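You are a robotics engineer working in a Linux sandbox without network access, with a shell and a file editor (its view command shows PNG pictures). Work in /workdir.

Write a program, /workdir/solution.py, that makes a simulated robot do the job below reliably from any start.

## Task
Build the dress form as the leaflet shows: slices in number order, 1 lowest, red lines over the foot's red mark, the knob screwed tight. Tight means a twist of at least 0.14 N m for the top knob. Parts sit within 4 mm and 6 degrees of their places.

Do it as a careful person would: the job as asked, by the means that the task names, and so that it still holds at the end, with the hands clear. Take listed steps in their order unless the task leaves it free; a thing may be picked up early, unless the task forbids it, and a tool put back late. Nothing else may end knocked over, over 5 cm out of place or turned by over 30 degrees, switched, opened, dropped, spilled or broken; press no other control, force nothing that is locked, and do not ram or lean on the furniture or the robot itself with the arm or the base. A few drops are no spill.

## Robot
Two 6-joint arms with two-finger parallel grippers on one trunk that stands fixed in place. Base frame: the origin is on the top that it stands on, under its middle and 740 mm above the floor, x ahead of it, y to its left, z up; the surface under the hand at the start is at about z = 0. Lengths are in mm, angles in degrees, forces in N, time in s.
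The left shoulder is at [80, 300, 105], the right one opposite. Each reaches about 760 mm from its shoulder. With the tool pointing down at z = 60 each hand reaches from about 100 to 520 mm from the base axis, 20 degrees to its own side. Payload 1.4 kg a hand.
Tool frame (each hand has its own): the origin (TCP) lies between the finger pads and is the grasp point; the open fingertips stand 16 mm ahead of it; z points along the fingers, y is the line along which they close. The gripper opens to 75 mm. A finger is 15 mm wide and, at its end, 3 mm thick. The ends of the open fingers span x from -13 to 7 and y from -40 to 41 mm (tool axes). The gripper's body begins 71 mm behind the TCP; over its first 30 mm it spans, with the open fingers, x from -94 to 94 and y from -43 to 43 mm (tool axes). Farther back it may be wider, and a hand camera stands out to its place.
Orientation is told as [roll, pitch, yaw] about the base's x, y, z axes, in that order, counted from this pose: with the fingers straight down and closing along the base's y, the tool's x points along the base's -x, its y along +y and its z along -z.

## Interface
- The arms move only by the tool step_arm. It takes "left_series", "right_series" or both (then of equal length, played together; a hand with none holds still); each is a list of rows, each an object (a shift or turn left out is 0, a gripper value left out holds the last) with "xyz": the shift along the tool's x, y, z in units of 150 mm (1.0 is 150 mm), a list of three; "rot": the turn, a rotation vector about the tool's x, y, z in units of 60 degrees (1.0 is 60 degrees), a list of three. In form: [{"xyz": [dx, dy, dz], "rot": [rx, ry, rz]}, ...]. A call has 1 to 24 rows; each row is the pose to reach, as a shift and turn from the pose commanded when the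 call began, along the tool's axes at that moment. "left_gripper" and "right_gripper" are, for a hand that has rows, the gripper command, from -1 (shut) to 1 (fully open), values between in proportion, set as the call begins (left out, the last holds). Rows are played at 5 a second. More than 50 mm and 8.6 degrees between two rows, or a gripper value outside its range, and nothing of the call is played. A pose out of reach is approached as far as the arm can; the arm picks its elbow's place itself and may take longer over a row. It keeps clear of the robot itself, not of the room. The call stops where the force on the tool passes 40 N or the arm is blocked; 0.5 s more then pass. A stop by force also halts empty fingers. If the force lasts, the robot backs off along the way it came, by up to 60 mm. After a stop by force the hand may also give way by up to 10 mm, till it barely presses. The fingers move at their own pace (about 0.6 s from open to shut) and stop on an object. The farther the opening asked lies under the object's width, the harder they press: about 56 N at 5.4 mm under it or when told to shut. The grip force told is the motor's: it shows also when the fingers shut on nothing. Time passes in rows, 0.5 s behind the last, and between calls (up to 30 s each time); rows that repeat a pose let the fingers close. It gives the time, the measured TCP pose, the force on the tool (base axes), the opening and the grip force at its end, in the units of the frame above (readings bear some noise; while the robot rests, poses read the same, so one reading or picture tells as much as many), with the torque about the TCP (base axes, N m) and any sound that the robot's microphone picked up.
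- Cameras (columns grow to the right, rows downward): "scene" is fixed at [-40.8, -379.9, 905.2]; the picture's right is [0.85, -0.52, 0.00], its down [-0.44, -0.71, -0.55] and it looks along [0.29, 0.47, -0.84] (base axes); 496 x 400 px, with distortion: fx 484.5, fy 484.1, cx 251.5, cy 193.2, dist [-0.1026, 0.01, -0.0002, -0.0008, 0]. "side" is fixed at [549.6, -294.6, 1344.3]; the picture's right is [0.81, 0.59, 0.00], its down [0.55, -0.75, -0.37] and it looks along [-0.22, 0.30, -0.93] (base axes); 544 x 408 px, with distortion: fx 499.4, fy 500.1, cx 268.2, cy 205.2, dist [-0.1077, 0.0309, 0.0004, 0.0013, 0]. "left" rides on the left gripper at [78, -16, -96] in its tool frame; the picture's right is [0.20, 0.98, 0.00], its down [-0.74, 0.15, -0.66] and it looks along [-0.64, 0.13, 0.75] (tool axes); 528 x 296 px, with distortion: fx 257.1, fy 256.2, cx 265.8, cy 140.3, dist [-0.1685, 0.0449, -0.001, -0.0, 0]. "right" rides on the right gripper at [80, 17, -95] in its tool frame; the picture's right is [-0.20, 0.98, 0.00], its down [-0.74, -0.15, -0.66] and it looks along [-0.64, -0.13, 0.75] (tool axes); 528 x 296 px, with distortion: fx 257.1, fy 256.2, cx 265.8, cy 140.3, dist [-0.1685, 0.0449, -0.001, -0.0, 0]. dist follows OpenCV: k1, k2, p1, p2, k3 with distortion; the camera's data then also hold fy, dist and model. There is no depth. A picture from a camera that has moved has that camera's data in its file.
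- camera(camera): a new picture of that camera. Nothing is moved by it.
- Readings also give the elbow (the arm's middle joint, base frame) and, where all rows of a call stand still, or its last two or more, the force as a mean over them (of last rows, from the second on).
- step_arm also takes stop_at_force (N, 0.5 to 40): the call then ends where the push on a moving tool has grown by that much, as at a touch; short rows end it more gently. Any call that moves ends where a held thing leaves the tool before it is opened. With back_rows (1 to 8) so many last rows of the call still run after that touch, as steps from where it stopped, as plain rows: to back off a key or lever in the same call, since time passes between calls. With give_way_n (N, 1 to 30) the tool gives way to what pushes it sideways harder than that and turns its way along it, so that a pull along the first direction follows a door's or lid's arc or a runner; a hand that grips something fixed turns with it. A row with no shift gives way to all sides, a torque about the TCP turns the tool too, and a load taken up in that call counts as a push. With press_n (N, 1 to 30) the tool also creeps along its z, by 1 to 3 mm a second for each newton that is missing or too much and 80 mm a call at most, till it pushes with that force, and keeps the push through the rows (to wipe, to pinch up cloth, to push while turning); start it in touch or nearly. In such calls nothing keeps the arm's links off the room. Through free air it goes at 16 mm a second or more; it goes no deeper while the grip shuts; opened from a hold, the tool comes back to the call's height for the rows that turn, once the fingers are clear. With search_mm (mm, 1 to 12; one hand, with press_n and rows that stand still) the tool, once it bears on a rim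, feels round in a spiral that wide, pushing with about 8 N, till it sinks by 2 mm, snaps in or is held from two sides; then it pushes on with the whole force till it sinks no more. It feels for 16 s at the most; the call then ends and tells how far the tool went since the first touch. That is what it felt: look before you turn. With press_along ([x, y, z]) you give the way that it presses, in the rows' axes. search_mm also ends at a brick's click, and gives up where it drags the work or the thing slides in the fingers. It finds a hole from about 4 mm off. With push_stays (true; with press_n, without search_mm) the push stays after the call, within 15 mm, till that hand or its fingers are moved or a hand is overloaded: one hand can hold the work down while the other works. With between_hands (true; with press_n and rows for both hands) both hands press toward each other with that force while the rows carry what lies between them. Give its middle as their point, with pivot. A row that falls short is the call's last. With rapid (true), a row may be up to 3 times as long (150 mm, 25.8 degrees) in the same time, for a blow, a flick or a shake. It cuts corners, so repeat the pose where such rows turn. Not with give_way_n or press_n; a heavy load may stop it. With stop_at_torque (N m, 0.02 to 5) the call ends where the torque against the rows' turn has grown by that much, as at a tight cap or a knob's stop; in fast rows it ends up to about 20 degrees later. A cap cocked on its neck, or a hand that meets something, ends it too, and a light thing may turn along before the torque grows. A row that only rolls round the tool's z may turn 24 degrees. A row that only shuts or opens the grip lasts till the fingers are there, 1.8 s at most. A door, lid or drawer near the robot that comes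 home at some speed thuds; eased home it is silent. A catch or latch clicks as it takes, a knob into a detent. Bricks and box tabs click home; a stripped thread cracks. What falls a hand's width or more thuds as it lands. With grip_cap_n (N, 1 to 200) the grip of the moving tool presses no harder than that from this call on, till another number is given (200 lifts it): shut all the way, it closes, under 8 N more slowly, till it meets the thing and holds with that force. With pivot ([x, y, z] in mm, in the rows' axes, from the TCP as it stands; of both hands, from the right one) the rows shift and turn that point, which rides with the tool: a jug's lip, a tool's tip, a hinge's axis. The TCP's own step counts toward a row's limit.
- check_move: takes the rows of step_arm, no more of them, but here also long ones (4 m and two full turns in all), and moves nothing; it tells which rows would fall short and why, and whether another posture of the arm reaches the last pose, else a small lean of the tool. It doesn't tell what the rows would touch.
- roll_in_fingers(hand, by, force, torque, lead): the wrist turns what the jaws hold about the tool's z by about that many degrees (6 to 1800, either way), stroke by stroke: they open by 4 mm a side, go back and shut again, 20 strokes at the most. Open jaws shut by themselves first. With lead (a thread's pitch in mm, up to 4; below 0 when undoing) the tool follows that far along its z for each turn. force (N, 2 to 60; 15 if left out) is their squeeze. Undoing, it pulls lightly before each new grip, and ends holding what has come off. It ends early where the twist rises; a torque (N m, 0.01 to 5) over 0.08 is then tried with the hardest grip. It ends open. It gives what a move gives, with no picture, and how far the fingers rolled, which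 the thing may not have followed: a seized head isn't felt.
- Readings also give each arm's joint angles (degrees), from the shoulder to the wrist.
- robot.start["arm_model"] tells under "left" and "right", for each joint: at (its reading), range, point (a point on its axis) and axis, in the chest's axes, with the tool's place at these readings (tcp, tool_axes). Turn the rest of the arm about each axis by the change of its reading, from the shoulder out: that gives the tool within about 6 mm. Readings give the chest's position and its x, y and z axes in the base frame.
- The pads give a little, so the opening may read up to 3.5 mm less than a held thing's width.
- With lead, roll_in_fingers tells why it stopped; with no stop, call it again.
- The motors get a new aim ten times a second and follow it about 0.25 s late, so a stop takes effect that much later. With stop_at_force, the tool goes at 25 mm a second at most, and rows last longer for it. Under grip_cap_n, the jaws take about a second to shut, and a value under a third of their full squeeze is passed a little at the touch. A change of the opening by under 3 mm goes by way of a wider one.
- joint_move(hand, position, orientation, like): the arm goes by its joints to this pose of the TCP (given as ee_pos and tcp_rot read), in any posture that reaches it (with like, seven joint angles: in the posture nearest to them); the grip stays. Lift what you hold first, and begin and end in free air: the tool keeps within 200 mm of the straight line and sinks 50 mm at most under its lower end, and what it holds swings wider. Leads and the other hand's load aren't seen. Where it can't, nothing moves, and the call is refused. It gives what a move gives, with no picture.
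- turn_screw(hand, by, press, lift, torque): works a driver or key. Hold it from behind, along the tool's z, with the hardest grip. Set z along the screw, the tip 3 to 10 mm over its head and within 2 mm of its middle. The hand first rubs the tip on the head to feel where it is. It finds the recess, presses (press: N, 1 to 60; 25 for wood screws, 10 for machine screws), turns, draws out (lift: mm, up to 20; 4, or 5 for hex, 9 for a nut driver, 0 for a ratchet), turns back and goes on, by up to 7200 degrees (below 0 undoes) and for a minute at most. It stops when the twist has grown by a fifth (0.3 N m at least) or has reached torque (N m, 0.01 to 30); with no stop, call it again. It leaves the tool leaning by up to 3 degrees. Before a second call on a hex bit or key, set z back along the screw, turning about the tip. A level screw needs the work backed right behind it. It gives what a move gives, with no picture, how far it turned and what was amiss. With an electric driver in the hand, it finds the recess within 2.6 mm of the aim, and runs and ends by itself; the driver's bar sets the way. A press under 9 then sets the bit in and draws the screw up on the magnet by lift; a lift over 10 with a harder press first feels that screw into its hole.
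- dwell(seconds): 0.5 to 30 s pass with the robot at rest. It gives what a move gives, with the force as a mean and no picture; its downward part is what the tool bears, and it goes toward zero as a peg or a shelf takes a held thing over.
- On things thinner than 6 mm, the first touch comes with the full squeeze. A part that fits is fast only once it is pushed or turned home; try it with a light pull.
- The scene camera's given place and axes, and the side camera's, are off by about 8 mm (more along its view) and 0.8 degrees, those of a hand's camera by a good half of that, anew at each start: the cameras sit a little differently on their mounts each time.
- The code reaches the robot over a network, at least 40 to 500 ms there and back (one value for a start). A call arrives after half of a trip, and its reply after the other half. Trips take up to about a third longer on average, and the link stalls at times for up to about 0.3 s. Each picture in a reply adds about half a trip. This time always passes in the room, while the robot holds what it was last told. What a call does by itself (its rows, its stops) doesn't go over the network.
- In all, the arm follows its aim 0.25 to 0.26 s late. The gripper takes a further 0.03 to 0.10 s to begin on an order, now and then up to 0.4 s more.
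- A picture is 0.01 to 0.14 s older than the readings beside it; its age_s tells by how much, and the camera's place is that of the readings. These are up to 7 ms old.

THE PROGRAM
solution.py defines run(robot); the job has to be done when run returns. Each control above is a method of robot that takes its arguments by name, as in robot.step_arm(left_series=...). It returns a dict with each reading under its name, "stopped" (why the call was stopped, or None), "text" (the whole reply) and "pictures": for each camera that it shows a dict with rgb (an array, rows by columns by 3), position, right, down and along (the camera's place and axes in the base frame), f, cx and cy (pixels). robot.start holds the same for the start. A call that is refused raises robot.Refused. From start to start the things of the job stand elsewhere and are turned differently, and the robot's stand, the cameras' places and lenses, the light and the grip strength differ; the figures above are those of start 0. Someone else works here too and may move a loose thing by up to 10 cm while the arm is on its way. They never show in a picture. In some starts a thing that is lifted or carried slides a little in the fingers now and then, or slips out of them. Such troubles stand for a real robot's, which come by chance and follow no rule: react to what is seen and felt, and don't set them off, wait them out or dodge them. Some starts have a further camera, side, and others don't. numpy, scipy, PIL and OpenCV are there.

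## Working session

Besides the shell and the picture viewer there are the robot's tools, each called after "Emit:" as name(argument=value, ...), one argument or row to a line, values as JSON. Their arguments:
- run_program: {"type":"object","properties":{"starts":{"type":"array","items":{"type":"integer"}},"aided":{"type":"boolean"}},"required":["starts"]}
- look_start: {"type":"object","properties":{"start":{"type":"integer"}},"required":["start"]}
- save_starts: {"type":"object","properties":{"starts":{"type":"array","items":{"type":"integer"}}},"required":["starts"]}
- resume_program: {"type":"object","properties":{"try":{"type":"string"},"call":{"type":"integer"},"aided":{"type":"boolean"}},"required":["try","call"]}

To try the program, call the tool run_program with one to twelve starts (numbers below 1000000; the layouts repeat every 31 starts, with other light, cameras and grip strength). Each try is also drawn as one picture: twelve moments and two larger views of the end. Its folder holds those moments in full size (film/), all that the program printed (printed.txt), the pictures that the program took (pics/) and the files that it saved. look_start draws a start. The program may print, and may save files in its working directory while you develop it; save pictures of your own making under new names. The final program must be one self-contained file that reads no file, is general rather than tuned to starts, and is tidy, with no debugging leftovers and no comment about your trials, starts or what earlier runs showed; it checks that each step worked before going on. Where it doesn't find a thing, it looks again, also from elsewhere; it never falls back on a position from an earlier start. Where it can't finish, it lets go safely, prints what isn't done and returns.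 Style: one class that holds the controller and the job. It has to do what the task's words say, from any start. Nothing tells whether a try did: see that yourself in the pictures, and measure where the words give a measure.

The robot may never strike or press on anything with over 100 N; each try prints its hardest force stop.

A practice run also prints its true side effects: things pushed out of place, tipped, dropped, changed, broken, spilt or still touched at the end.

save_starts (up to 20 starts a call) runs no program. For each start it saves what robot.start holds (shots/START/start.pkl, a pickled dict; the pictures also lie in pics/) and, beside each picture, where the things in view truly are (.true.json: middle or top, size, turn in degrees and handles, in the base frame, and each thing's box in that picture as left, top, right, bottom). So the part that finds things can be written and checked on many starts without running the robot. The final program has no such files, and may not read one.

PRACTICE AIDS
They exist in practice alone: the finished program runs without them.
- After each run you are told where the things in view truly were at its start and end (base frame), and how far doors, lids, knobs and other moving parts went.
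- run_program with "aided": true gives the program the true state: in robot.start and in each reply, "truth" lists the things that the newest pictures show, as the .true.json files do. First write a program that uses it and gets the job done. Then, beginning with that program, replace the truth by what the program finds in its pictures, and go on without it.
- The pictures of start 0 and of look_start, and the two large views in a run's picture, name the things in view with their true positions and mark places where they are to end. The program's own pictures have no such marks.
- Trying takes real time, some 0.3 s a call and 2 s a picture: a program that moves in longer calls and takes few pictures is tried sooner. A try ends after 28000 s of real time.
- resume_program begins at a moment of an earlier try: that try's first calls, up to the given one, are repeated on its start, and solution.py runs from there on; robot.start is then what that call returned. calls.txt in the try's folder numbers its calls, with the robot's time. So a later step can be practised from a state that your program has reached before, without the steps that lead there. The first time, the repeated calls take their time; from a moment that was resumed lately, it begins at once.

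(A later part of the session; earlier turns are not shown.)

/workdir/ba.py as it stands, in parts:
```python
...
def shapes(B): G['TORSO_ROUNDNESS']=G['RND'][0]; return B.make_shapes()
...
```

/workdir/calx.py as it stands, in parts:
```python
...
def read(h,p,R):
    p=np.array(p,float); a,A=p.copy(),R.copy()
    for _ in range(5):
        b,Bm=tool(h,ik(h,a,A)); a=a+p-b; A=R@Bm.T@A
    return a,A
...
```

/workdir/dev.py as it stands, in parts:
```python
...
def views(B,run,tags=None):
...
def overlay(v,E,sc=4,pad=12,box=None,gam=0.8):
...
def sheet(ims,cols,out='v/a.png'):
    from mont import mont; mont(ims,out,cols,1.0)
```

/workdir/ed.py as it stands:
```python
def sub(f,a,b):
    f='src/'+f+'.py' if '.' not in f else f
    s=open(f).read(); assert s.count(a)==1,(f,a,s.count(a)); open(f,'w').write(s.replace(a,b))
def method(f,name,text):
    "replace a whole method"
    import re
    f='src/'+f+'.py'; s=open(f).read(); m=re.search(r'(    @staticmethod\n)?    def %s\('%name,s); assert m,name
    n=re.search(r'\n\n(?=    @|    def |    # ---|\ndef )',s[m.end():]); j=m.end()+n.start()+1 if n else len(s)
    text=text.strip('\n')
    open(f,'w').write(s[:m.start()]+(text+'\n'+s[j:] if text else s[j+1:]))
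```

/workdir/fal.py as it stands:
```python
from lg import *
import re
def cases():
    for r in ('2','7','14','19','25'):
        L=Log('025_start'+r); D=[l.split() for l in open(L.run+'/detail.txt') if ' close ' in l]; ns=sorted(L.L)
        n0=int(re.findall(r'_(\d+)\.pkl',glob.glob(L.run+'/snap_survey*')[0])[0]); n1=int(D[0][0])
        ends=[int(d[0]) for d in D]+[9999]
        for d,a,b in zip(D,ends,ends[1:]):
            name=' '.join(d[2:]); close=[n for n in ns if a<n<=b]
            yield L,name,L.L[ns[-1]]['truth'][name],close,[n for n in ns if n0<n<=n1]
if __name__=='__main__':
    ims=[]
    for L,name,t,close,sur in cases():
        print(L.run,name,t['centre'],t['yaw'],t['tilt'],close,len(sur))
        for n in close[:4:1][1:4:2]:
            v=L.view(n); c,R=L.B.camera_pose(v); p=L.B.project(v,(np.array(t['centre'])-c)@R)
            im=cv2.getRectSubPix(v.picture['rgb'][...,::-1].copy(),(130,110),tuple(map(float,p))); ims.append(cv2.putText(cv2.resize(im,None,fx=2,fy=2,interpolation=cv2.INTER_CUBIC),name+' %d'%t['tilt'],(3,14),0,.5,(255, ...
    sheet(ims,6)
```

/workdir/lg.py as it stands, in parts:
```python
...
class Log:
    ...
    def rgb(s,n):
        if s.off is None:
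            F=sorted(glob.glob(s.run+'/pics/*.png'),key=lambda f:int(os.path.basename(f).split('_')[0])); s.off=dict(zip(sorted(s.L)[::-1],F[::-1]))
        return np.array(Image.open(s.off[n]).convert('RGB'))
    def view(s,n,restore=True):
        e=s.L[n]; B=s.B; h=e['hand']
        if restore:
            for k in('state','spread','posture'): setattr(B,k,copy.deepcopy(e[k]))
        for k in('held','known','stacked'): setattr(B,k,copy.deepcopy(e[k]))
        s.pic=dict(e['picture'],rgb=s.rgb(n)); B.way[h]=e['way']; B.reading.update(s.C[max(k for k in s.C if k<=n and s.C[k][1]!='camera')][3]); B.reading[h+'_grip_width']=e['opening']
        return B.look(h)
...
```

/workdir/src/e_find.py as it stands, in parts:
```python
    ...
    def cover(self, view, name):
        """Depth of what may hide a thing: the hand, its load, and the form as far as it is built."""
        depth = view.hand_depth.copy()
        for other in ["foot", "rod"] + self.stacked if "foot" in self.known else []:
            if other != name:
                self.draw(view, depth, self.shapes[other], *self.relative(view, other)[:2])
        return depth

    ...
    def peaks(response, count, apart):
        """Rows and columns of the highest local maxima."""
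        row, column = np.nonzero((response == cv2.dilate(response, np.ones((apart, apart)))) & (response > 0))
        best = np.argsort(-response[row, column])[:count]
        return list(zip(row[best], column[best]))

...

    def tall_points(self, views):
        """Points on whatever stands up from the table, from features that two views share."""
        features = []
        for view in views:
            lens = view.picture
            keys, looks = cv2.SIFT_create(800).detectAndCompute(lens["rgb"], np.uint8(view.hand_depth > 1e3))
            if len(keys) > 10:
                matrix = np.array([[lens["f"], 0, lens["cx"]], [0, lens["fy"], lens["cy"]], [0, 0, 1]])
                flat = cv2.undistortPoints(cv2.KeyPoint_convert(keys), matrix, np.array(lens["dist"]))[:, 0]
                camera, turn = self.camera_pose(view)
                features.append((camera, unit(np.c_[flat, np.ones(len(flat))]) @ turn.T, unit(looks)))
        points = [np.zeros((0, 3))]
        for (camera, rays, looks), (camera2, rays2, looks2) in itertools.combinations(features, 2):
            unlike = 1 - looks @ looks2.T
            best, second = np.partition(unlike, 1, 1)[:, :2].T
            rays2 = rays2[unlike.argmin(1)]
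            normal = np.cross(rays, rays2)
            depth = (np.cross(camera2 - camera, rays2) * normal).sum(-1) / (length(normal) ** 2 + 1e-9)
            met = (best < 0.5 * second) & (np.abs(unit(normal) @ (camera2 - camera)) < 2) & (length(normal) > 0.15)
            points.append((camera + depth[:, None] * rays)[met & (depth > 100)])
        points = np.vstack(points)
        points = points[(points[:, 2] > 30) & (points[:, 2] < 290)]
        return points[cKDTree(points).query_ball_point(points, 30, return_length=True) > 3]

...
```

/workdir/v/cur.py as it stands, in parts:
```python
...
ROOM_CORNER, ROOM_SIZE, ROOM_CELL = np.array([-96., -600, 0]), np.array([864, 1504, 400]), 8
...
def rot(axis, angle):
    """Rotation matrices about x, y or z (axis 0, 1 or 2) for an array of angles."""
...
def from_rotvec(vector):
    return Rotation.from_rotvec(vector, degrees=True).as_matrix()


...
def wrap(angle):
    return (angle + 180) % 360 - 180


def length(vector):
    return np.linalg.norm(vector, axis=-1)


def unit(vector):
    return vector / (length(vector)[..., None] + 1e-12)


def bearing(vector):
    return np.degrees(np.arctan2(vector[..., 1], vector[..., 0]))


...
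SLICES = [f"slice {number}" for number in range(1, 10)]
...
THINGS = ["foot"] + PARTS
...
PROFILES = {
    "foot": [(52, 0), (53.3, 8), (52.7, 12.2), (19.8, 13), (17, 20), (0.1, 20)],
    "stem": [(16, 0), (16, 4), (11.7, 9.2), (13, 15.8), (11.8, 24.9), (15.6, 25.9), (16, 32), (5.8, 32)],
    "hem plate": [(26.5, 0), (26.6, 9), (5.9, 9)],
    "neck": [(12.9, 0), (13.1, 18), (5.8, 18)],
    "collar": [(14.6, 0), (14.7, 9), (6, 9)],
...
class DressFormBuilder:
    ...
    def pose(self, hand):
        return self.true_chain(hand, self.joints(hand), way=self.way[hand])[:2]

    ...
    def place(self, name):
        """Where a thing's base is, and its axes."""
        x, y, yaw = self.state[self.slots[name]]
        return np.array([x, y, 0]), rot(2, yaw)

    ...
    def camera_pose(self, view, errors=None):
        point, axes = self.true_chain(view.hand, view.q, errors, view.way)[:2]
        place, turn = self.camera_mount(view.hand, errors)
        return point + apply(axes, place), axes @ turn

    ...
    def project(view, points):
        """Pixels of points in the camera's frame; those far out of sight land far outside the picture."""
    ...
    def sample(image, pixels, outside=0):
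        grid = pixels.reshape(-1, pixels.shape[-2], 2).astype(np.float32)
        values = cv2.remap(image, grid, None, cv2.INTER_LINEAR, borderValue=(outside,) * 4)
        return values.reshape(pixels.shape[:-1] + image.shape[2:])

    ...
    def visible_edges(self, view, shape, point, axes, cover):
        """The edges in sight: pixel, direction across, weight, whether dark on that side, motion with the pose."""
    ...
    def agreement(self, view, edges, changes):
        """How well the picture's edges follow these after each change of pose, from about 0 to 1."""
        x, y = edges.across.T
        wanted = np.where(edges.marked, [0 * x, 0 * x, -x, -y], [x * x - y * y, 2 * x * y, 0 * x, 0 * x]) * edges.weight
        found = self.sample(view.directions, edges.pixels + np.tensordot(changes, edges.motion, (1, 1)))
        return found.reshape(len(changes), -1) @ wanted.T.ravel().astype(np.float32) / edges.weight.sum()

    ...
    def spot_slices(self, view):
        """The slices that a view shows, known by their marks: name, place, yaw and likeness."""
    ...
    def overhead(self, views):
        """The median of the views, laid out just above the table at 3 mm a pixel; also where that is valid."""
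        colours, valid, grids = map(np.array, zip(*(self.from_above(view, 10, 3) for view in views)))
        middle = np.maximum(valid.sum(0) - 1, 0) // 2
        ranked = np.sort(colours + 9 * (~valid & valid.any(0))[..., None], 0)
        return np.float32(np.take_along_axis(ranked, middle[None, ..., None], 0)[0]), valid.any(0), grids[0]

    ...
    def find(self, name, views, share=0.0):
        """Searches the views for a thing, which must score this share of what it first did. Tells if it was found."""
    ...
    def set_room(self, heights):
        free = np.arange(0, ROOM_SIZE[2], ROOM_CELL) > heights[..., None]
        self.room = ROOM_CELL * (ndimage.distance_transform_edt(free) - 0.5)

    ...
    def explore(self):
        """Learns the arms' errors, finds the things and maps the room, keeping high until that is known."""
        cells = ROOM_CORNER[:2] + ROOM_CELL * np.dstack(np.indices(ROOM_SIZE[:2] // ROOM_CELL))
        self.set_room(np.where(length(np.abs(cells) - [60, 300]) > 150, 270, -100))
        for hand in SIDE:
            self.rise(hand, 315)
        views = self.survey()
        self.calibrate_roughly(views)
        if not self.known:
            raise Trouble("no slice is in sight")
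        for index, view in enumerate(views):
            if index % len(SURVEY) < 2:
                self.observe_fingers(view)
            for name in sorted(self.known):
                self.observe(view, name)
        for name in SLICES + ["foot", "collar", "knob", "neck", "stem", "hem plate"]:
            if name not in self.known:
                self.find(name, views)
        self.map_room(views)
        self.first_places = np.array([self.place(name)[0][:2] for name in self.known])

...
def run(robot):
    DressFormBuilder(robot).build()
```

View /workdir/v/a.png

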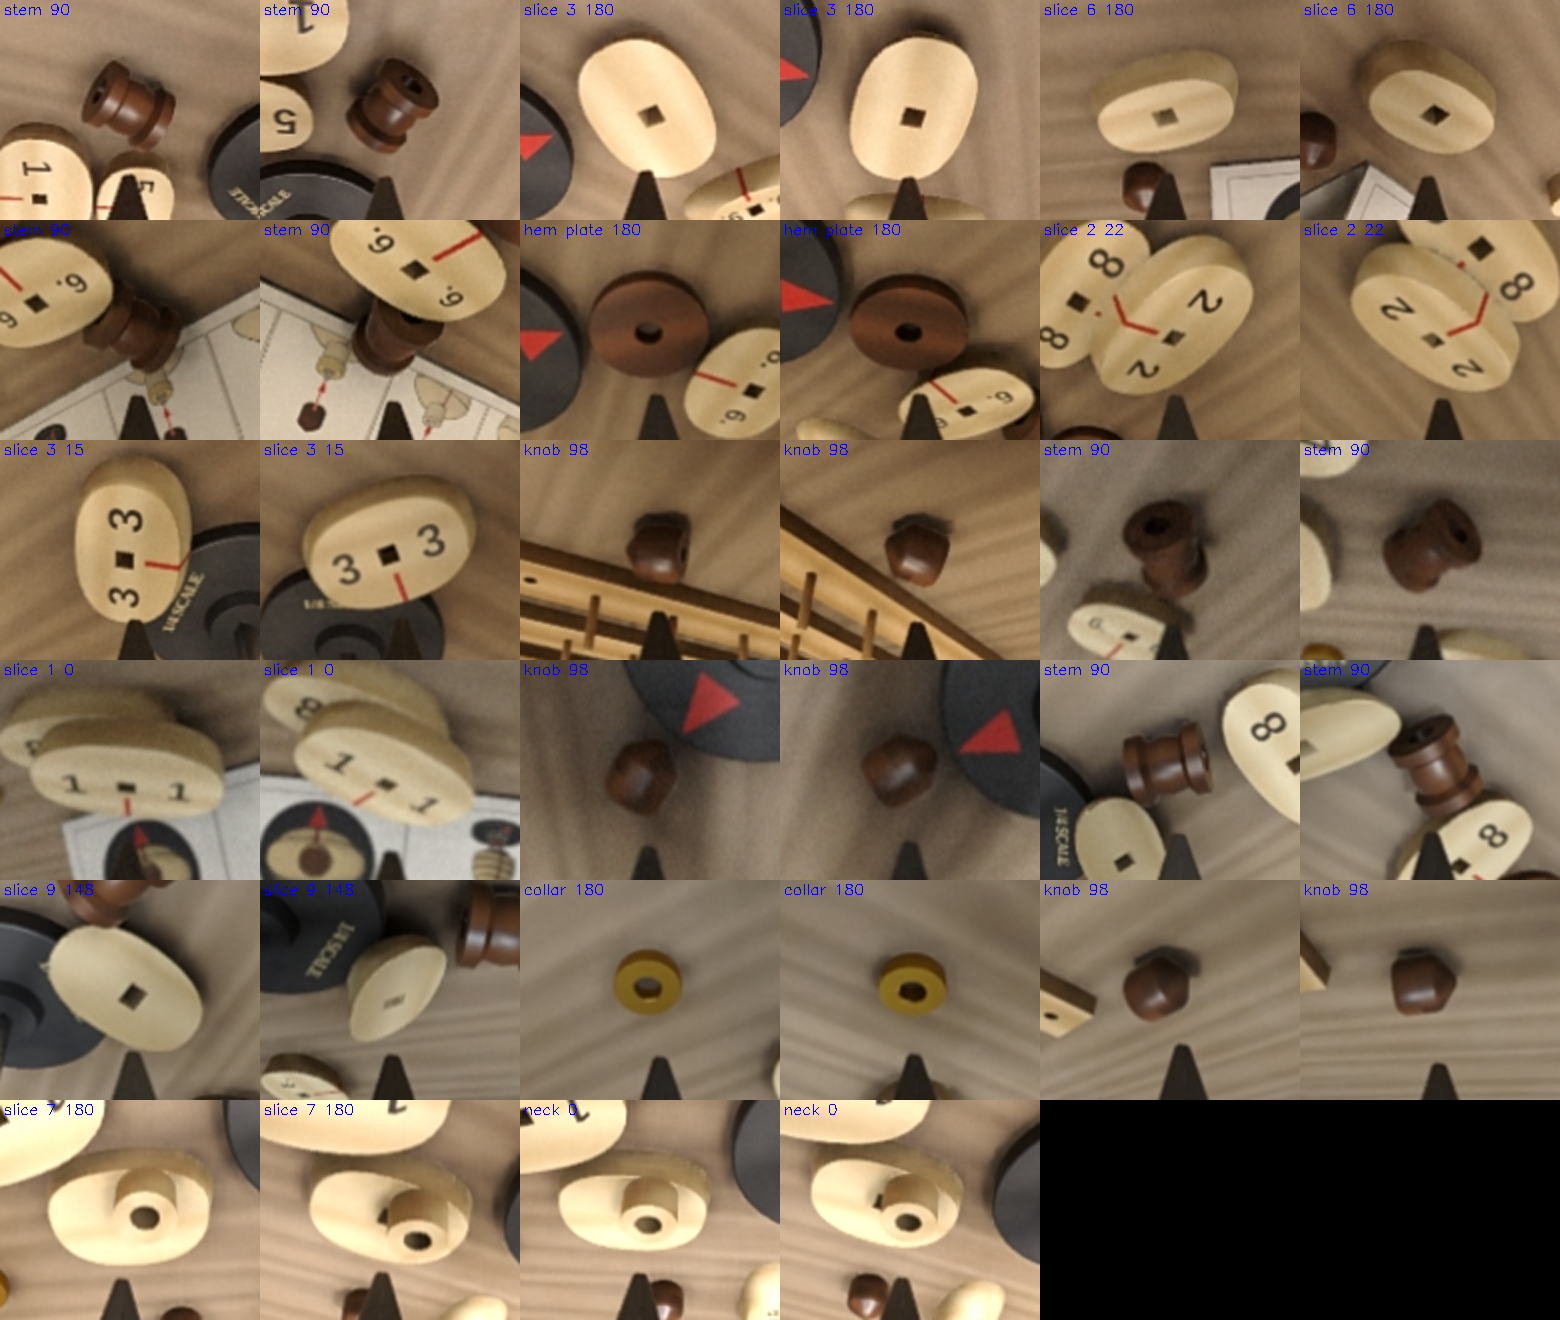

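```bash
cd /workdir; cat > t25.py <<'E'
from fal import *
ims=[];seen=set()
for L,name,t,close,sur in cases():
    if L.run in seen: continue
    seen.add(L.run); B=L.B
    first=[n for n in sorted(L.L) if L.L[n]['by']=='survey'][:24]
    B.state=L.L[first[-1]+1 if first[-1]+1 in L.L else min(k for k in L.L if k>first[-1])]['state'].copy()
    a,va,grid=B.overhead([L.view(n,False) for n in first])
    B.state=L.L[sur[0]]['state'].copy()
    b,vb,grid=B.overhead([L.view(n,False) for n in sur])
    pickle.dump((a,va,b,vb,grid),open('v/mos_%s.pkl'%L.run[14:],'wb'))
    r=np.log((b+.08)/(a+.08)); r-=cv2.GaussianBlur(r,(0,0),25); d=cv2.GaussianBlur(length(r),(0,0),2)*va*vb
    cr=lambda x:cv2.resize(np.uint8(255*np.clip(x,0,1))[90:400,20:250][::-1],None,fx=1.3,fy=1.3)
    ims.append(np.vstack([cr(a[...,::-1]),cr(b[...,::-1]),cr(np.dstack([d*1.5]*3))]))
sheet(ims,5)
E
python3 t25.py
```

```text
(no output)
```

View /workdir/v/a.png

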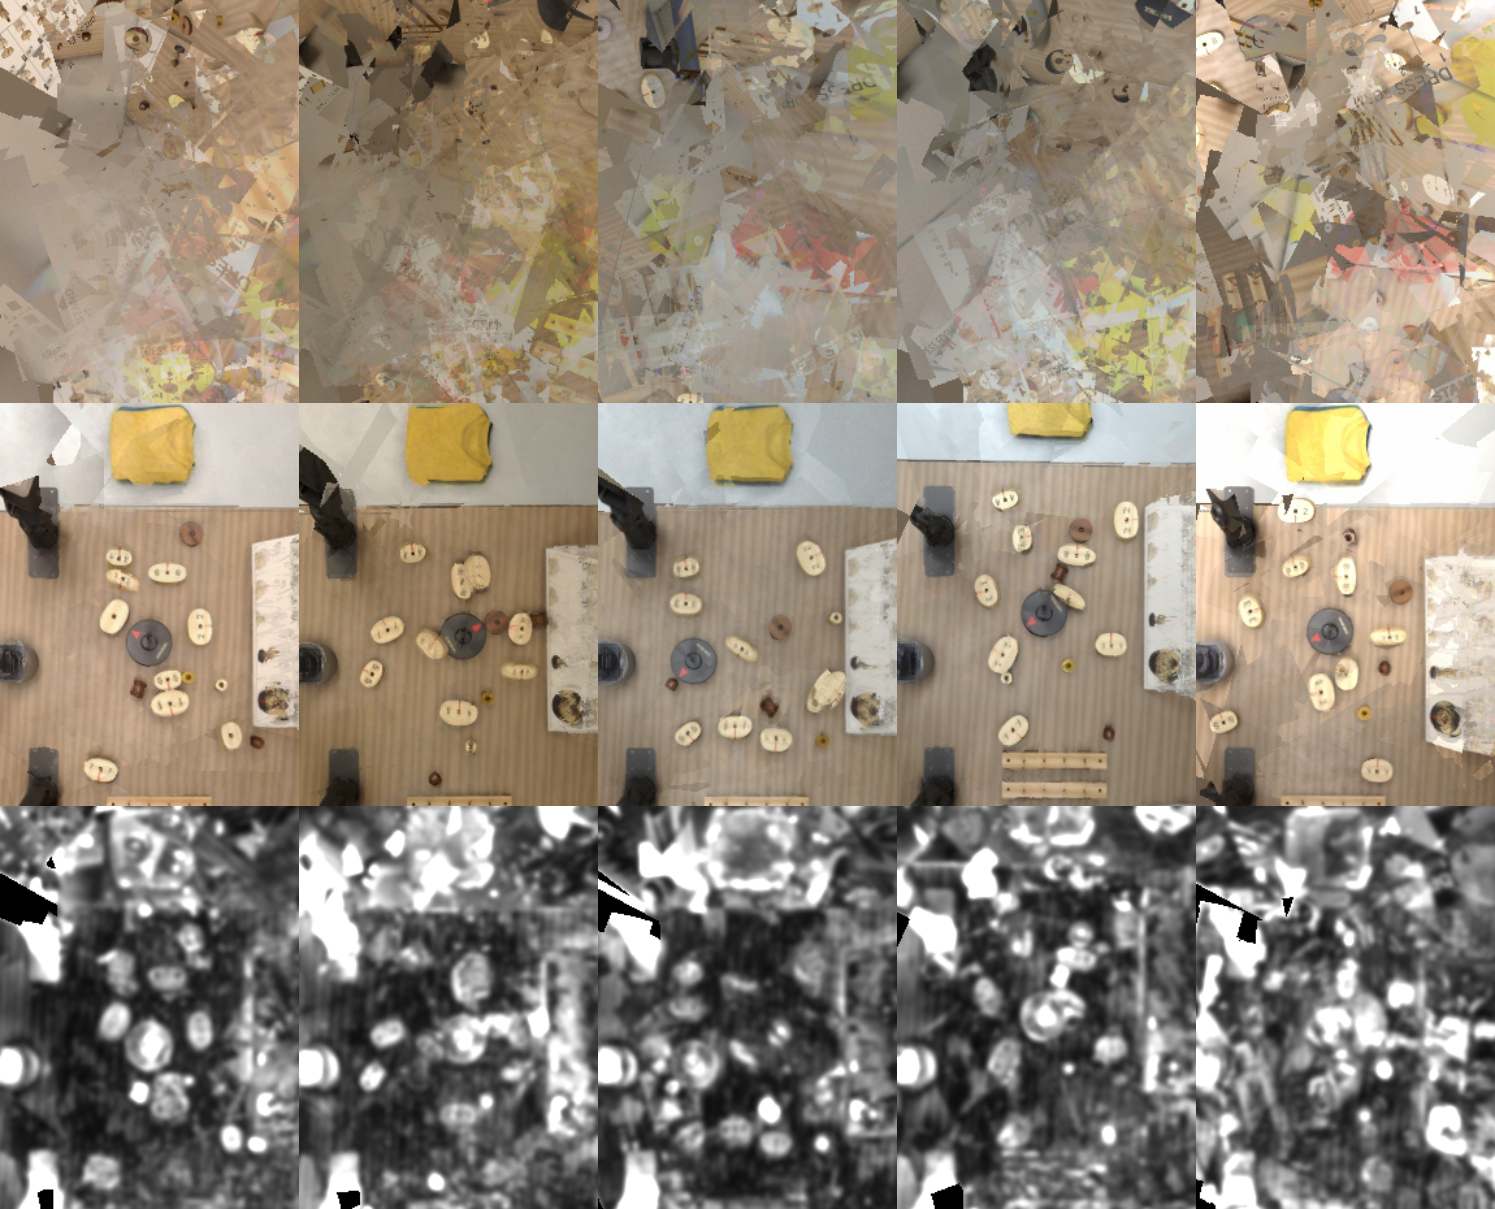

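```bash
cd /workdir; cp -r src v/src_025; python3 - <<'E'
from ed import *
sub('lg.py',"F=sorted(glob.glob(s.run+'/pics/*.png'),","F=sorted([f for f in glob.glob(s.run+'/pics/*.png') if 'scene' not in f],")
s=open('src/e_find.py').read()
new='''
    def spot_strays(self, name, views):
        """Points on the table where the views show something of a part's size that no known thing explains."""
        colour, _, _ = self.overhead(views)
        tone = np.log(cv2.resize(colour.swapaxes(0, 1), self.table.shape[::-1], interpolation=cv2.INTER_AREA) + 0.08)
        cells = ROOM_CORNER[:2] + ROOM_CELL * (np.dstack(np.indices(self.table.shape)) + 0.5)
        posts = self.posts()
        free = (self.table > 0) & ((length(cells[..., None, :] - posts[:, :2]) - posts[:, 2]).min(-1) > 0)
        contrast = length(tone - np.median(tone[free], 0))
        odd = np.float32(free * contrast ** 4 / (contrast ** 4 + 0.35 ** 4))
        odd = cv2.GaussianBlur(odd, (0, 0), 0.6 * self.shapes[name].radius / ROOM_CELL)
        return [np.r_[cells[peak], 12] for peak in self.peaks(odd, 3, 9)]

    def match_pose(self, name, views, middle, axes, doubt):
        """The best of many random changes of a part's pose, by the edges in all views: score, middle, axes."""
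        shape = self.shapes[name]
        changes = doubt * self.random.normal(size=(800, 6)) * self.random.random((800, 1)) ** 0.3
        changes[0] = 0
        arm = shape.height / 2 * axes[:, 2]
        at_base = changes - np.c_[np.cross(np.radians(changes[:, 3:]), arm), np.zeros((len(changes), 3))]
        scores, counted = np.zeros(len(changes)), 0.5
        for view in views:
            camera, turn = self.camera_pose(view)
            edges = self.visible_edges(view, shape, (middle - arm - camera) @ turn, turn.T @ axes, view.cover)
            if edges.share > 0.2:
                scores += edges.share * self.agreement(view, edges, at_base @ np.kron(np.eye(2), turn))
                counted += edges.share
        best = changes[np.argmax(scores)]
        return scores.max() / counted, middle + best[:3], from_rotvec(best[3:]) @ axes

    def make_out(self, name, views, near):
        """How a part lies near a point, on whichever side and maybe on top of another: score, middle, axes."""
        for view in views:
            view.cover = self.cover(view, name)
        lies = [rot(2, yaw) @ rot(1, pitch) for yaw in range(0, 360, 20) for pitch in ((0, 180) if name in SLICES else (0, 90))]
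        poses = [(0, near, axes) for axes in lies]
        doubt = np.array([9, 9, 8, 10, 10, 8]) * (1.0 if name in SLICES else 0.7)
        for scale, kept in ((1, 36), (0.7, 24), (0.5, 12), (0.35, 8), (0.2, 6), (0.12, 4), (0.07, 2)):
            poses = sorted((self.match_pose(name, views, *pose[1:], scale * doubt) for pose in poses[:kept]),
                           key=lambda pose: -pose[0])
        return poses
'''
s=s.replace('\n    def tall_points(',new+'\n    def tall_points(')
open('src/e_find.py','w').write(s)
E
cat > t26.py <<'E'
from fal import *
ims=[]
sel=sys.argv[1:]
for k,(L,name,t,close,sur) in enumerate(cases()):
    if sel and str(k) not in sel: continue
    B=L.B; V=[L.view(n) for n in sur]; C=[L.view(n) for n in close]; B.known=set(THINGS)-{name}; c=np.array(t['centre'],float)
    S=B.spot_strays(name,V); d=[int(length((s-c)[:2])) for s in S]; near=S[np.argmin(d)] if min(d)<40 else np.r_[c[:2]+6,12]
    t0=time.time(); P=B.make_out(name,C,near); sc,m,A=P[0]
    print(k,name,'tilt',t['tilt'],'cands',d,'| sc %.2f err'%sc,m-c,'tilt %.0f'%np.degrees(np.arccos(A[2,2])),'| 2nd %.2f %.0f'%(P[1][0],np.degrees(np.arccos(P[1][2][2,2]))),'%.1fs'%(time.time()-t0),flush=True)
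    for v in C[1::2]:
        cam,R=B.camera_pose(v); e=B.visible_edges(v,B.shapes[name],(m-B.shapes[name].height/2*A[:,2]-cam)@R,R.T@A,v.cover); p=B.project(v,(c-cam)@R).astype(int)
        ims.append(cv2.resize(overlay(v,[e],2,box=np.maximum(np.r_[p-[65,55],p+[65,55]],0)),(260,220)))
sheet(ims,6)
E
python3 t26.py
```

```text
0 stem tilt 90 cands [484, 520, 1] | sc 0.59 err [-0.65 -1.43 -0.25] tilt 90 | 2nd 0.59 89 2.3s
1 slice 3 tilt 180 cands [637, 4, 433] | sc 0.83 err [-1.34  0.35 -1.78] tilt 179 | 2nd 0.82 178 3.0s
2 slice 6 tilt 180 cands [257, 13, 457] | sc 0.74 err [-3.66 -2.36 -0.51] tilt 179 | 2nd 0.67 179 2.8s
3 stem tilt 90 cands [315, 4, 534] | sc 0.48 err [-0.74  2.45  0.16] tilt 91 | 2nd 0.47 91 2.6s
4 hem plate tilt 180 cands [380, 2, 513] | sc 0.79 err [-0.7   0.45 -1.43] tilt 1 | 2nd 0.78 1 2.0s
5 slice 2 tilt 22 cands [343, 670, 650] | sc 0.64 err [-3.03  1.21 -1.56] tilt 21 | 2nd 0.53 20 3.1s
6 slice 3 tilt 15 cands [514, 609, 459] | sc 0.77 err [ 0.51 -0.96 -0.54] tilt 14 | 2nd 0.77 15 3.6s
7 knob tilt 98 cands [745, 311, 462] | sc 0.66 err [ 2.61 -0.3   0.56] tilt 98 | 2nd 0.66 97 1.8s
8 stem tilt 90 cands [4, 421, 448] | sc 0.55 err [-1.41  0.95  1.39] tilt 91 | 2nd 0.55 91 3.6s
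9 slice 1 tilt 0 cands [353, 450, 32] | sc 0.53 err [-0.1  -0.92 -0.27] tilt 2 | 2nd 0.46 172 3.6s
10 knob tilt 98 cands [645, 672, 4] | sc 0.76 err [-2.38 -0.52 -0.78] tilt 98 | 2nd 0.76 96 2.0s
11 stem tilt 90 cands [566, 1, 446] | sc 0.53 err [-1.68  1.48 -1.68] tilt 89 | 2nd 0.53 90 2.4s
12 slice 9 tilt 148 cands [477, 508, 264] | sc 0.83 err [-2.36 -0.26 -1.12] tilt 151 | 2nd 0.81 152 2.1s
13 collar tilt 180 cands [415, 539, 516] | sc 0.80 err [-3.13  0.68 -1.06] tilt 2 | 2nd 0.80 2 1.6s
14 knob tilt 98 cands [280, 4, 262] | sc 0.77 err [-3.34 -1.25 -0.41] tilt 99 | 2nd 0.74 102 1.8s
15 slice 7 tilt 180 cands [468, 509, 368] | sc 0.72 err [-2.41  0.22 -1.4 ] tilt 177 | 2nd 0.68 176 2.8s
16 neck tilt 0 cands [513, 452, 379] | sc 0.56 err [ 0.1  -0.51 -0.24] tilt 3 | 2nd 0.56 5 1.8s
```

View /workdir/v/a.png

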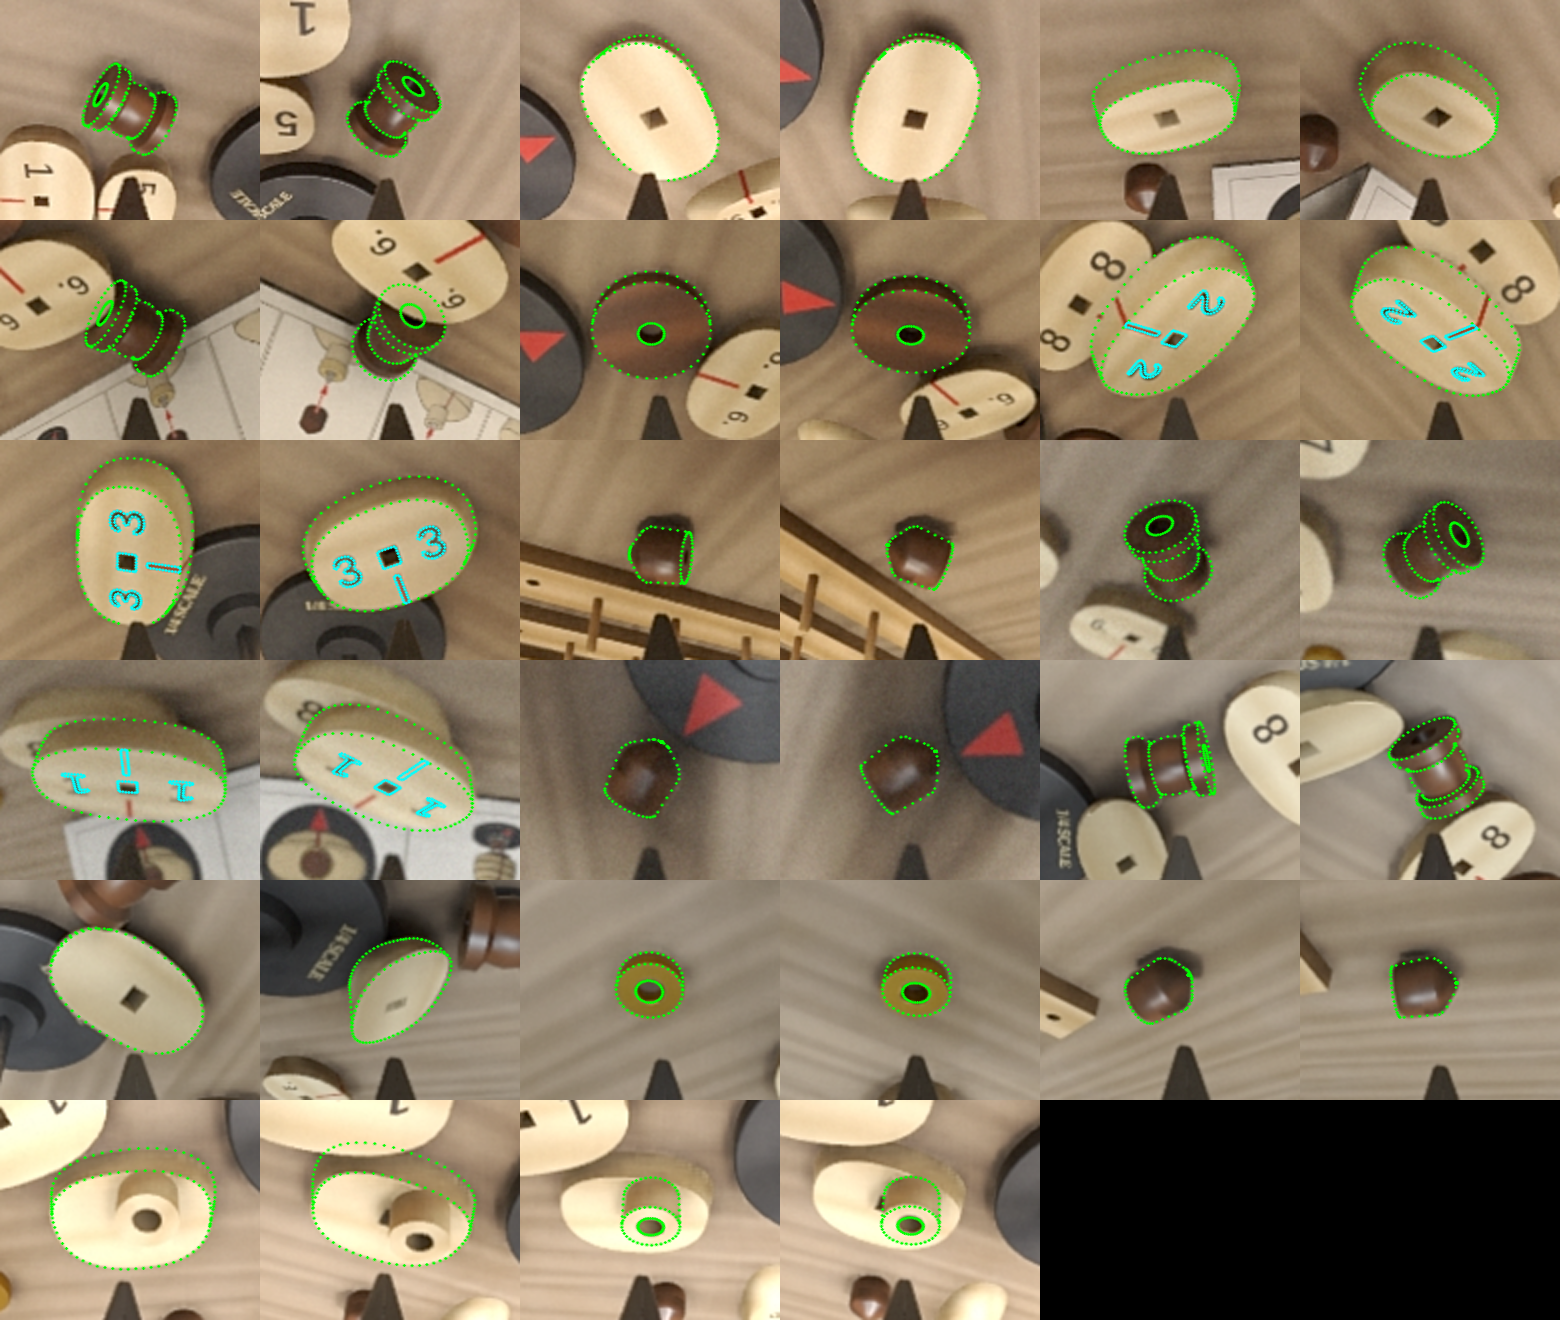

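```bash
cd /workdir; cat > t27.py <<'E'
from fal import *
ims=[];seen=set()
def allc():
    yield from cases()
    L=Log('022_start33'); ns=[n for n in sorted(L.L) if n>518 and L.L[n]['by']=='survey'][:24]; yield L,'neck',L.L[ns[-1]]['truth']['neck'],[],ns
for L,name,t,close,sur in allc():
    if L.run in seen: continue
    seen.add(L.run); B=L.B; V=[L.view(n) for n in sur]; B.known-={name}
    keep={}; pk=B.peaks
    B.peaks=lambda r,c,a:(keep.update(r=r),pk(r,c,a))[1]
    S=B.spot_strays(name,V); col=B.overhead(V)[0]; del B.peaks
    col=cv2.resize(col,None,fx=.75,fy=.75); r=cv2.resize(keep['r'].T,col.shape[1::-1]); tb=cv2.resize(np.uint8(B.table.T>0),col.shape[1::-1],interpolation=0)
    a=np.uint8(255*np.clip(col[...,::-1],0,1)).copy(); cv2.drawContours(a,cv2.findContours(tb,cv2.RETR_LIST,1)[0],-1,(255,0,0),1)
    for s in S: cv2.circle(a,tuple(((s[:2]-ROOM_CORNER[:2])/4).astype(int)),7,(0,0,255),1)
    ims.append(cv2.resize(np.vstack([a[::-1],np.uint8(255*np.dstack([r]*3))[::-1]]),None,fx=1.2,fy=1.2))
sheet(ims,6)
E
python3 t27.py
```

```text
(no output)
```

View /workdir/v/a.png

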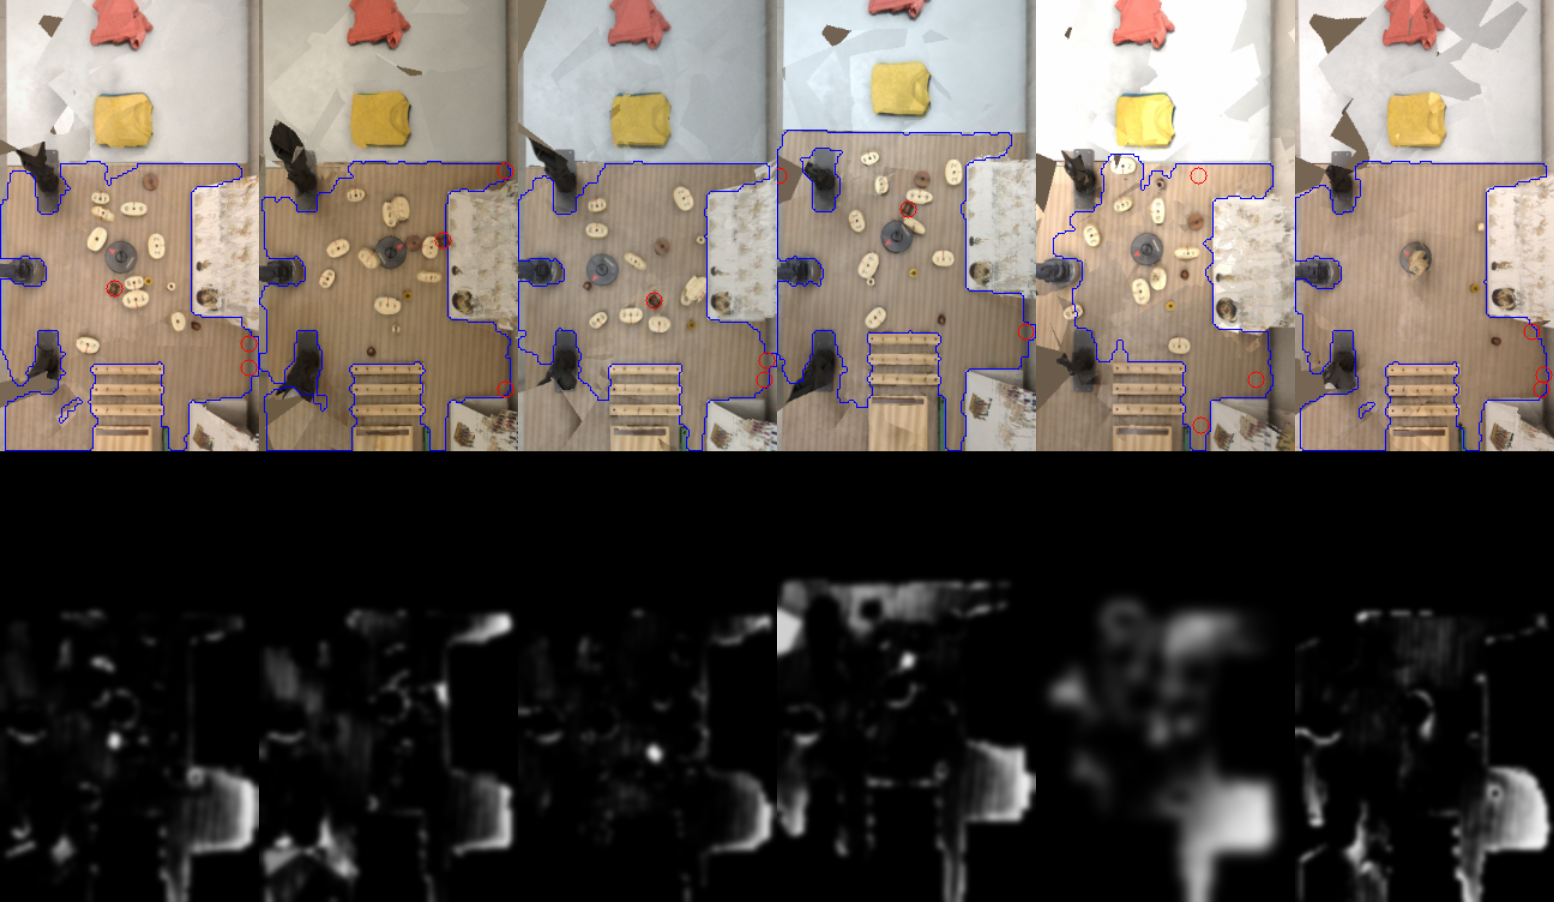

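```bash
cd /workdir; python3 - <<'E'
from ed import *
method('e_find','spot_strays','''
    def spot_strays(self, name, views):
        """Points on the table where the views show something of a part's size that no known thing explains."""
        colour, _, _ = self.overhead(views)
        tone = np.log(cv2.resize(colour.swapaxes(0, 1), self.table.shape[::-1], interpolation=cv2.INTER_AREA) + 0.08)
        cells, posts = self.cells() + ROOM_CELL / 2, self.posts()
        free = (self.table > 5) & ((length(cells[..., None, :] - posts[:, :2]) - posts[:, 2]).min(-1) > 4)
        odd = 0
        for _ in range(3):
            plain = free * (1 - odd)
            table = cv2.GaussianBlur(tone * plain[..., None], (0, 0), 6) / cv2.GaussianBlur(plain + 1e-6, (0, 0), 6)[..., None]
            odd = 1 - 1 / (1 + (length(tone - table) / 0.3) ** 4)
        odd = cv2.GaussianBlur(np.float32(free * odd), (0, 0), 0.5 * self.shapes[name].radius / ROOM_CELL)
        return [cells[peak] for peak in self.peaks(odd, 6, 7)]

    @staticmethod
    def cells():
        return ROOM_CORNER[:2] + ROOM_CELL * np.dstack(np.indices(ROOM_SIZE[:2] // ROOM_CELL))
''')
method('e_find','match_pose','''
    def match_pose(self, name, views, pose, doubt):
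        """The best of many random changes of a part's middle and axes, by the edges in all views."""
        shape = self.shapes[name]
        changes = doubt * self.random.normal(size=(800, 6)) * self.random.random((800, 1)) ** 0.3
        changes[0] = 0
        arm = shape.height / 2 * pose.axes[:, 2]
        at_base = changes - np.c_[np.cross(np.radians(changes[:, 3:]), arm), 0 * changes[:, 3:]]
        scores, weight = np.zeros(len(changes)), 30
        for view in views:
            camera, turn = self.camera_pose(view)
            edges = self.visible_edges(view, shape, (pose.middle - arm - camera) @ turn, turn.T @ pose.axes, view.cover)
            if edges.share > 0.2:
                scores += edges.weight.sum() * self.agreement(view, edges, at_base @ np.kron(np.eye(2), turn))
                weight += edges.weight.sum()
        best = changes[np.argmax(scores)]
        return SimpleNamespace(middle=pose.middle + best[:3], axes=from_rotvec(best[3:]) @ pose.axes,
                               score=scores.max() / weight, evidence=scores.max() - 0.25 * weight)
''')
method('e_find','make_out','''
    def make_out(self, name, views, near):
        """How a part lies near a point, on whichever side and maybe on top of another."""
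        middle = np.r_[near[:2], 14]
        for view in views:
            view.cover = self.cover(view, name)
        poses = [SimpleNamespace(middle=middle, axes=rot(2, yaw) @ rot(1, pitch))
                 for yaw in range(0, 360, 20) for pitch in (0, 180 if name in SLICES else 90)]
        doubt = np.array([9, 9, 8, 10, 10, 8]) * (1.0 if name in SLICES else 0.7)
        for scale, kept in ((1, 36), (0.7, 24), (0.5, 14), (0.35, 10), (0.2, 6), (0.12, 4), (0.07, 2)):
            poses = sorted((self.match_pose(name, views, pose, scale * doubt) for pose in poses[:kept]),
                           key=lambda pose: -pose.evidence)
        return poses[0]

    def nearest_views(self, views, spot):
        """The few views that show a point on the table best."""
        def badness(view):
            camera, turn = self.camera_pose(view)
            point = (np.r_[spot[:2], 14] - camera) @ turn
            hidden = self.sample(view.cover, self.project(view, point[None]))[0] < point[2] - 30
            return length(point) + 1000 * hidden

        return sorted(views, key=badness)[:4]
''')
sub('g_job',"        cells = ROOM_CORNER[:2] + ROOM_CELL * np.dstack(np.indices(ROOM_SIZE[:2] // ROOM_CELL))\n        self.set_room(np.where(length(np.abs(cells) - [60, 300])","        self.set_room(np.where(length(np.abs(self.cells()) - [60, 300])")
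E
cat > t26.py <<'E'
from fal import *
sel=sys.argv[1:]
def allc():
    yield from cases()
    L=Log('022_start33'); ns=[n for n in sorted(L.L) if n>518 and L.L[n]['by']=='survey'][:24]; yield L,'neck',L.L[ns[-1]]['truth']['neck'],[],ns
for k,(L,name,t,close,sur) in enumerate(allc()):
    if sel and str(k) not in sel: continue
    B=L.B; V=[L.view(n) for n in sur]; C=[L.view(n) for n in close]; B.known=(B.known|set(B.stacked))-{name}; c=np.array(t['centre'],float)
    t0=time.time(); S=B.spot_strays(name,V)
    for v in V: v.cover=B.cover(v,name)
    if name in SLICES:
        seen=[s.place for v in V for s in B.spot_slices(v) if s.name==name]
        if seen: S.append(np.median(seen,0)[:2])
    P=[B.make_out(name,B.nearest_views(V,s),s) for s in S]
    print(k,name,t['tilt'],' '.join('%d>%d:%.2f/%d'%(length(s-c[:2]),length(p.middle-c),p.score,p.evidence) for s,p in zip(S,P)),end=' ')
    p=max(P,key=lambda p:p.score)
    if C:
        p=B.make_out(name,C,p.middle)
    print('| sc %.2f err'%p.score,p.middle-c,'tilt %.0f'%np.degrees(np.arccos(p.axes[2,2])),'yaw err %d'%wrap(bearing(p.axes[:,0])-t['yaw']) if name in SLICES else '','%.0fs'%(time.time()-t0),flush=True)
E
(python3 t26.py 0 1 2 3 4 5 6 7 8 > v/o1.txt 2>&1 &  sleep 2; python3 t26.py 9 10 11 12 13 14 15 16 17 > v/o2.txt 2>&1; wait); cat v/o1.txt v/o2.txt
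```

```text
0 stem 90 1>5:0.45/50 423>436:0.23/-3 270>260:0.29/9 249>242:0.44/49 392>398:0.19/-10 491>485:0.25/0 | sc 0.62 err [-0.66 -1.45 -0.88] tilt 89  22s
1 slice 3 180 4>14:0.53/156 537>545:0.20/-8 539>558:0.31/12 628>642:0.27/6 95>82:0.37/30 191>182:0.29/8 | sc 0.86 err [-1.58 -0.32 -1.52] tilt 179 yaw err 0 30s
2 slice 6 180 7>4:0.68/100 463>470:0.17/-13 196>213:0.33/15 436>431:0.43/50 261>247:0.24/-2 222>233:0.31/17 | sc 0.77 err [-3.78 -2.19 -0.63] tilt 179 yaw err -2 30s
3 stem 90 13>5:0.41/35 725>722:0.41/13 886>886:0.00/-7 621>621:0.19/-6 742>742:0.00/-7 810>810:0.00/-7 | sc 0.00 err [-512.03 -509.93   -1.  ] tilt 0  13s
4 hem plate 180 2>3:0.60/74 653>658:0.42/11 826>826:0.00/-7 564>562:0.28/3 628>596:0.36/20 628>635:0.28/2 | sc 0.82 err [-0.77  0.51 -1.5 ] tilt 1  13s
5 slice 2 22 5>4:0.66/195 740>740:0.00/-7 914>924:0.16/-7 639>655:0.20/-7 724>696:0.27/7 490>496:0.32/21 3>4:0.66/195 | sc 0.69 err [-2.78  1.32 -1.78] tilt 20 yaw err 0 33s
6 slice 3 15 7>1:0.71/197 537>535:0.47/14 718>733:0.15/-5 447>457:0.16/-13 541>542:0.13/-25 319>328:0.31/15 4>1:0.71/195 | sc 0.83 err [ 0.46 -0.98 -0.7 ] tilt 15 yaw err 0 27s
7 knob 98 3>2:0.64/50 314>307:0.27/0 454>453:0.06/-7 258>258:0.17/-5 190>200:0.11/-8 245>240:0.13/-12 | sc 0.62 err [ 2.56 -0.37  0.5 ] tilt 99  12s
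8 stem 90 4>2:0.47/55 561>549:0.18/-15 421>428:0.25/0 455>472:0.10/-24 458>444:0.17/-17 247>253:0.58/54 | sc 0.30 err [146.49 206.42 -10.32] tilt 20  18s
9 slice 1 0 454>454:0.22/-6 32>1:0.71/178 347>359:0.26/1 139>136:0.30/15 155>138:0.40/43 361>398:0.25/0 8>1:0.71/181 | sc 0.67 err [ 1.06 -1.29 -0.28] tilt 1 yaw err -1 36s
10 knob 98 685>697:0.16/-7 4>4:0.65/41 238>230:0.37/13 645>632:0.10/-13 580>584:0.16/-9 672>650:0.12/-10 | sc 0.72 err [-2.34 -0.55 -0.71] tilt 98  15s
11 stem 90 1>3:0.38/32 433>433:0.00/-7 460>460:0.00/-7 366>371:0.24/0 566>564:0.14/-24 427>403:0.25/0 | sc 0.56 err [-1.73  1.48 -1.48] tilt 89  17s
12 slice 9 148 461>461:0.00/-7 495>495:0.00/-7 16>2:0.76/98 519>520:0.56/55 411>370:0.44/45 413>428:0.26/1 | sc 0.85 err [-1.89  0.84 -1.66] tilt 149 yaw err -179 24s
13 collar 180 518>518:0.00/-7 586>586:0.00/-7 475>473:0.17/-4 5>3:0.75/78 419>429:0.26/0 360>372:0.41/23 | sc 0.81 err [-2.98  0.36 -1.23] tilt 0  13s
14 knob 98 4>3:0.62/43 674>674:0.00/-7 644>645:0.18/-3 756>756:0.00/-7 281>268:0.13/-9 265>250:0.17/-6 | sc 0.71 err [-3.89 -0.79  0.09] tilt 99  17s
15 slice 7 180 18>3:0.75/126 87>85:0.32/18 396>417:0.27/5 309>331:0.23/-3 497>509:0.27/4 308>278:0.34/23 392>394:0.58/66 | sc 0.76 err [-2.27  0.17 -1.62] tilt 177 yaw err 1 27s
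16 neck 0 99>101:0.68/67 48>38:0.24/0 426>413:0.16/-11 332>335:0.18/-7 415>392:0.14/-10 519>498:0.15/-12 | sc 0.55 err [101.56   3.36 -16.04] tilt 7  15s
17 neck 90 243>227:0.31/6 437>437:0.00/-7 692>683:0.30/3 5>4:0.50/35 339>331:0.24/0 192>199:0.23/0 | sc 0.50 err [-3.61  0.77  3.02] tilt 90  13s
```

```bash
cd /workdir; cat > t28.py <<'E'
from fal import *
ims=[]
for k,(L,name,t,close,sur) in enumerate(cases()):
    B=L.B; C=[L.view(n) for n in close]; c=np.array(t['centre'],float)
    if name in('stem','knob'):
        p=B.make_out(name,C,c); ax=p.axes[:,2]
        v=min(C,key=lambda v:abs(unit(B.camera_pose(v)[0]-c)@ax)); cam,R=B.camera_pose(v); side=unit(np.cross(ax,cam-c))
        u,w=np.meshgrid(np.arange(-24,24,.125),np.arange(-22,22,.125)); G=p.middle+u[...,None]*ax+w[...,None]*side
        im=cv2.remap(v.picture['rgb'],B.project(v,(G-cam)@R).astype(np.float32),None,cv2.INTER_CUBIC)[...,::-1]; im=np.uint8(255*(im/255.)**.6).copy()
        for r,z in PROFILES[name]: cv2.circle(im,(int((z-B.shapes[name].height/2+24)*8),int((22-r)*8)),2,(0,255,0),-1)
        ims.append(cv2.putText(im,'%d'%np.degrees(np.arcsin(unit(cam-c)@ax)),(4,16),0,.6,(255,0,0)))
    V=[L.view(n) for n in sur]; B.known-={name}; S=(B.state.copy(),B.spread.copy(),set(B.known)); out=[]
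    for W,sh in((C[:3],.75),(V,.65)):
        B.state,B.spread,B.known=S[0].copy(),S[1].copy(),set(S[2]); tp=B.try_place; sc=[]
        B.try_place=lambda *a:(lambda r:(sc.append(r[0]),r)[1])(tp(*a))
        ok=B.find(name,W,sh); del B.try_place; out.append('%s %.2f/%.2f d%d'%(ok,max(sc,default=0),B.first_scores[name],length(B.place(name)[0][:2]-c[:2])))
    print(k,name,t['tilt'],t['centre'][2],*out,flush=True)
sheet(ims,4)
E
python3 t28.py
```

```text
0 stem 90 15.0 False 0.06/0.46 d0 False 0.09/0.46 d0Traceback (most recent call last):
  File "/workdir/t28.py", line 16, in <module>
    ok=B.find(name,W,sh); del B.try_place; out.append('%s %.2f/%.2f d%d'%(ok,max(sc,default=0),B.first_scores[name],length(B.place(name)[0][:2]-c[:2])))
                                                                                               ~~~~~~~~~~~~~~^^^^^^
KeyError: 'slice 3'
```

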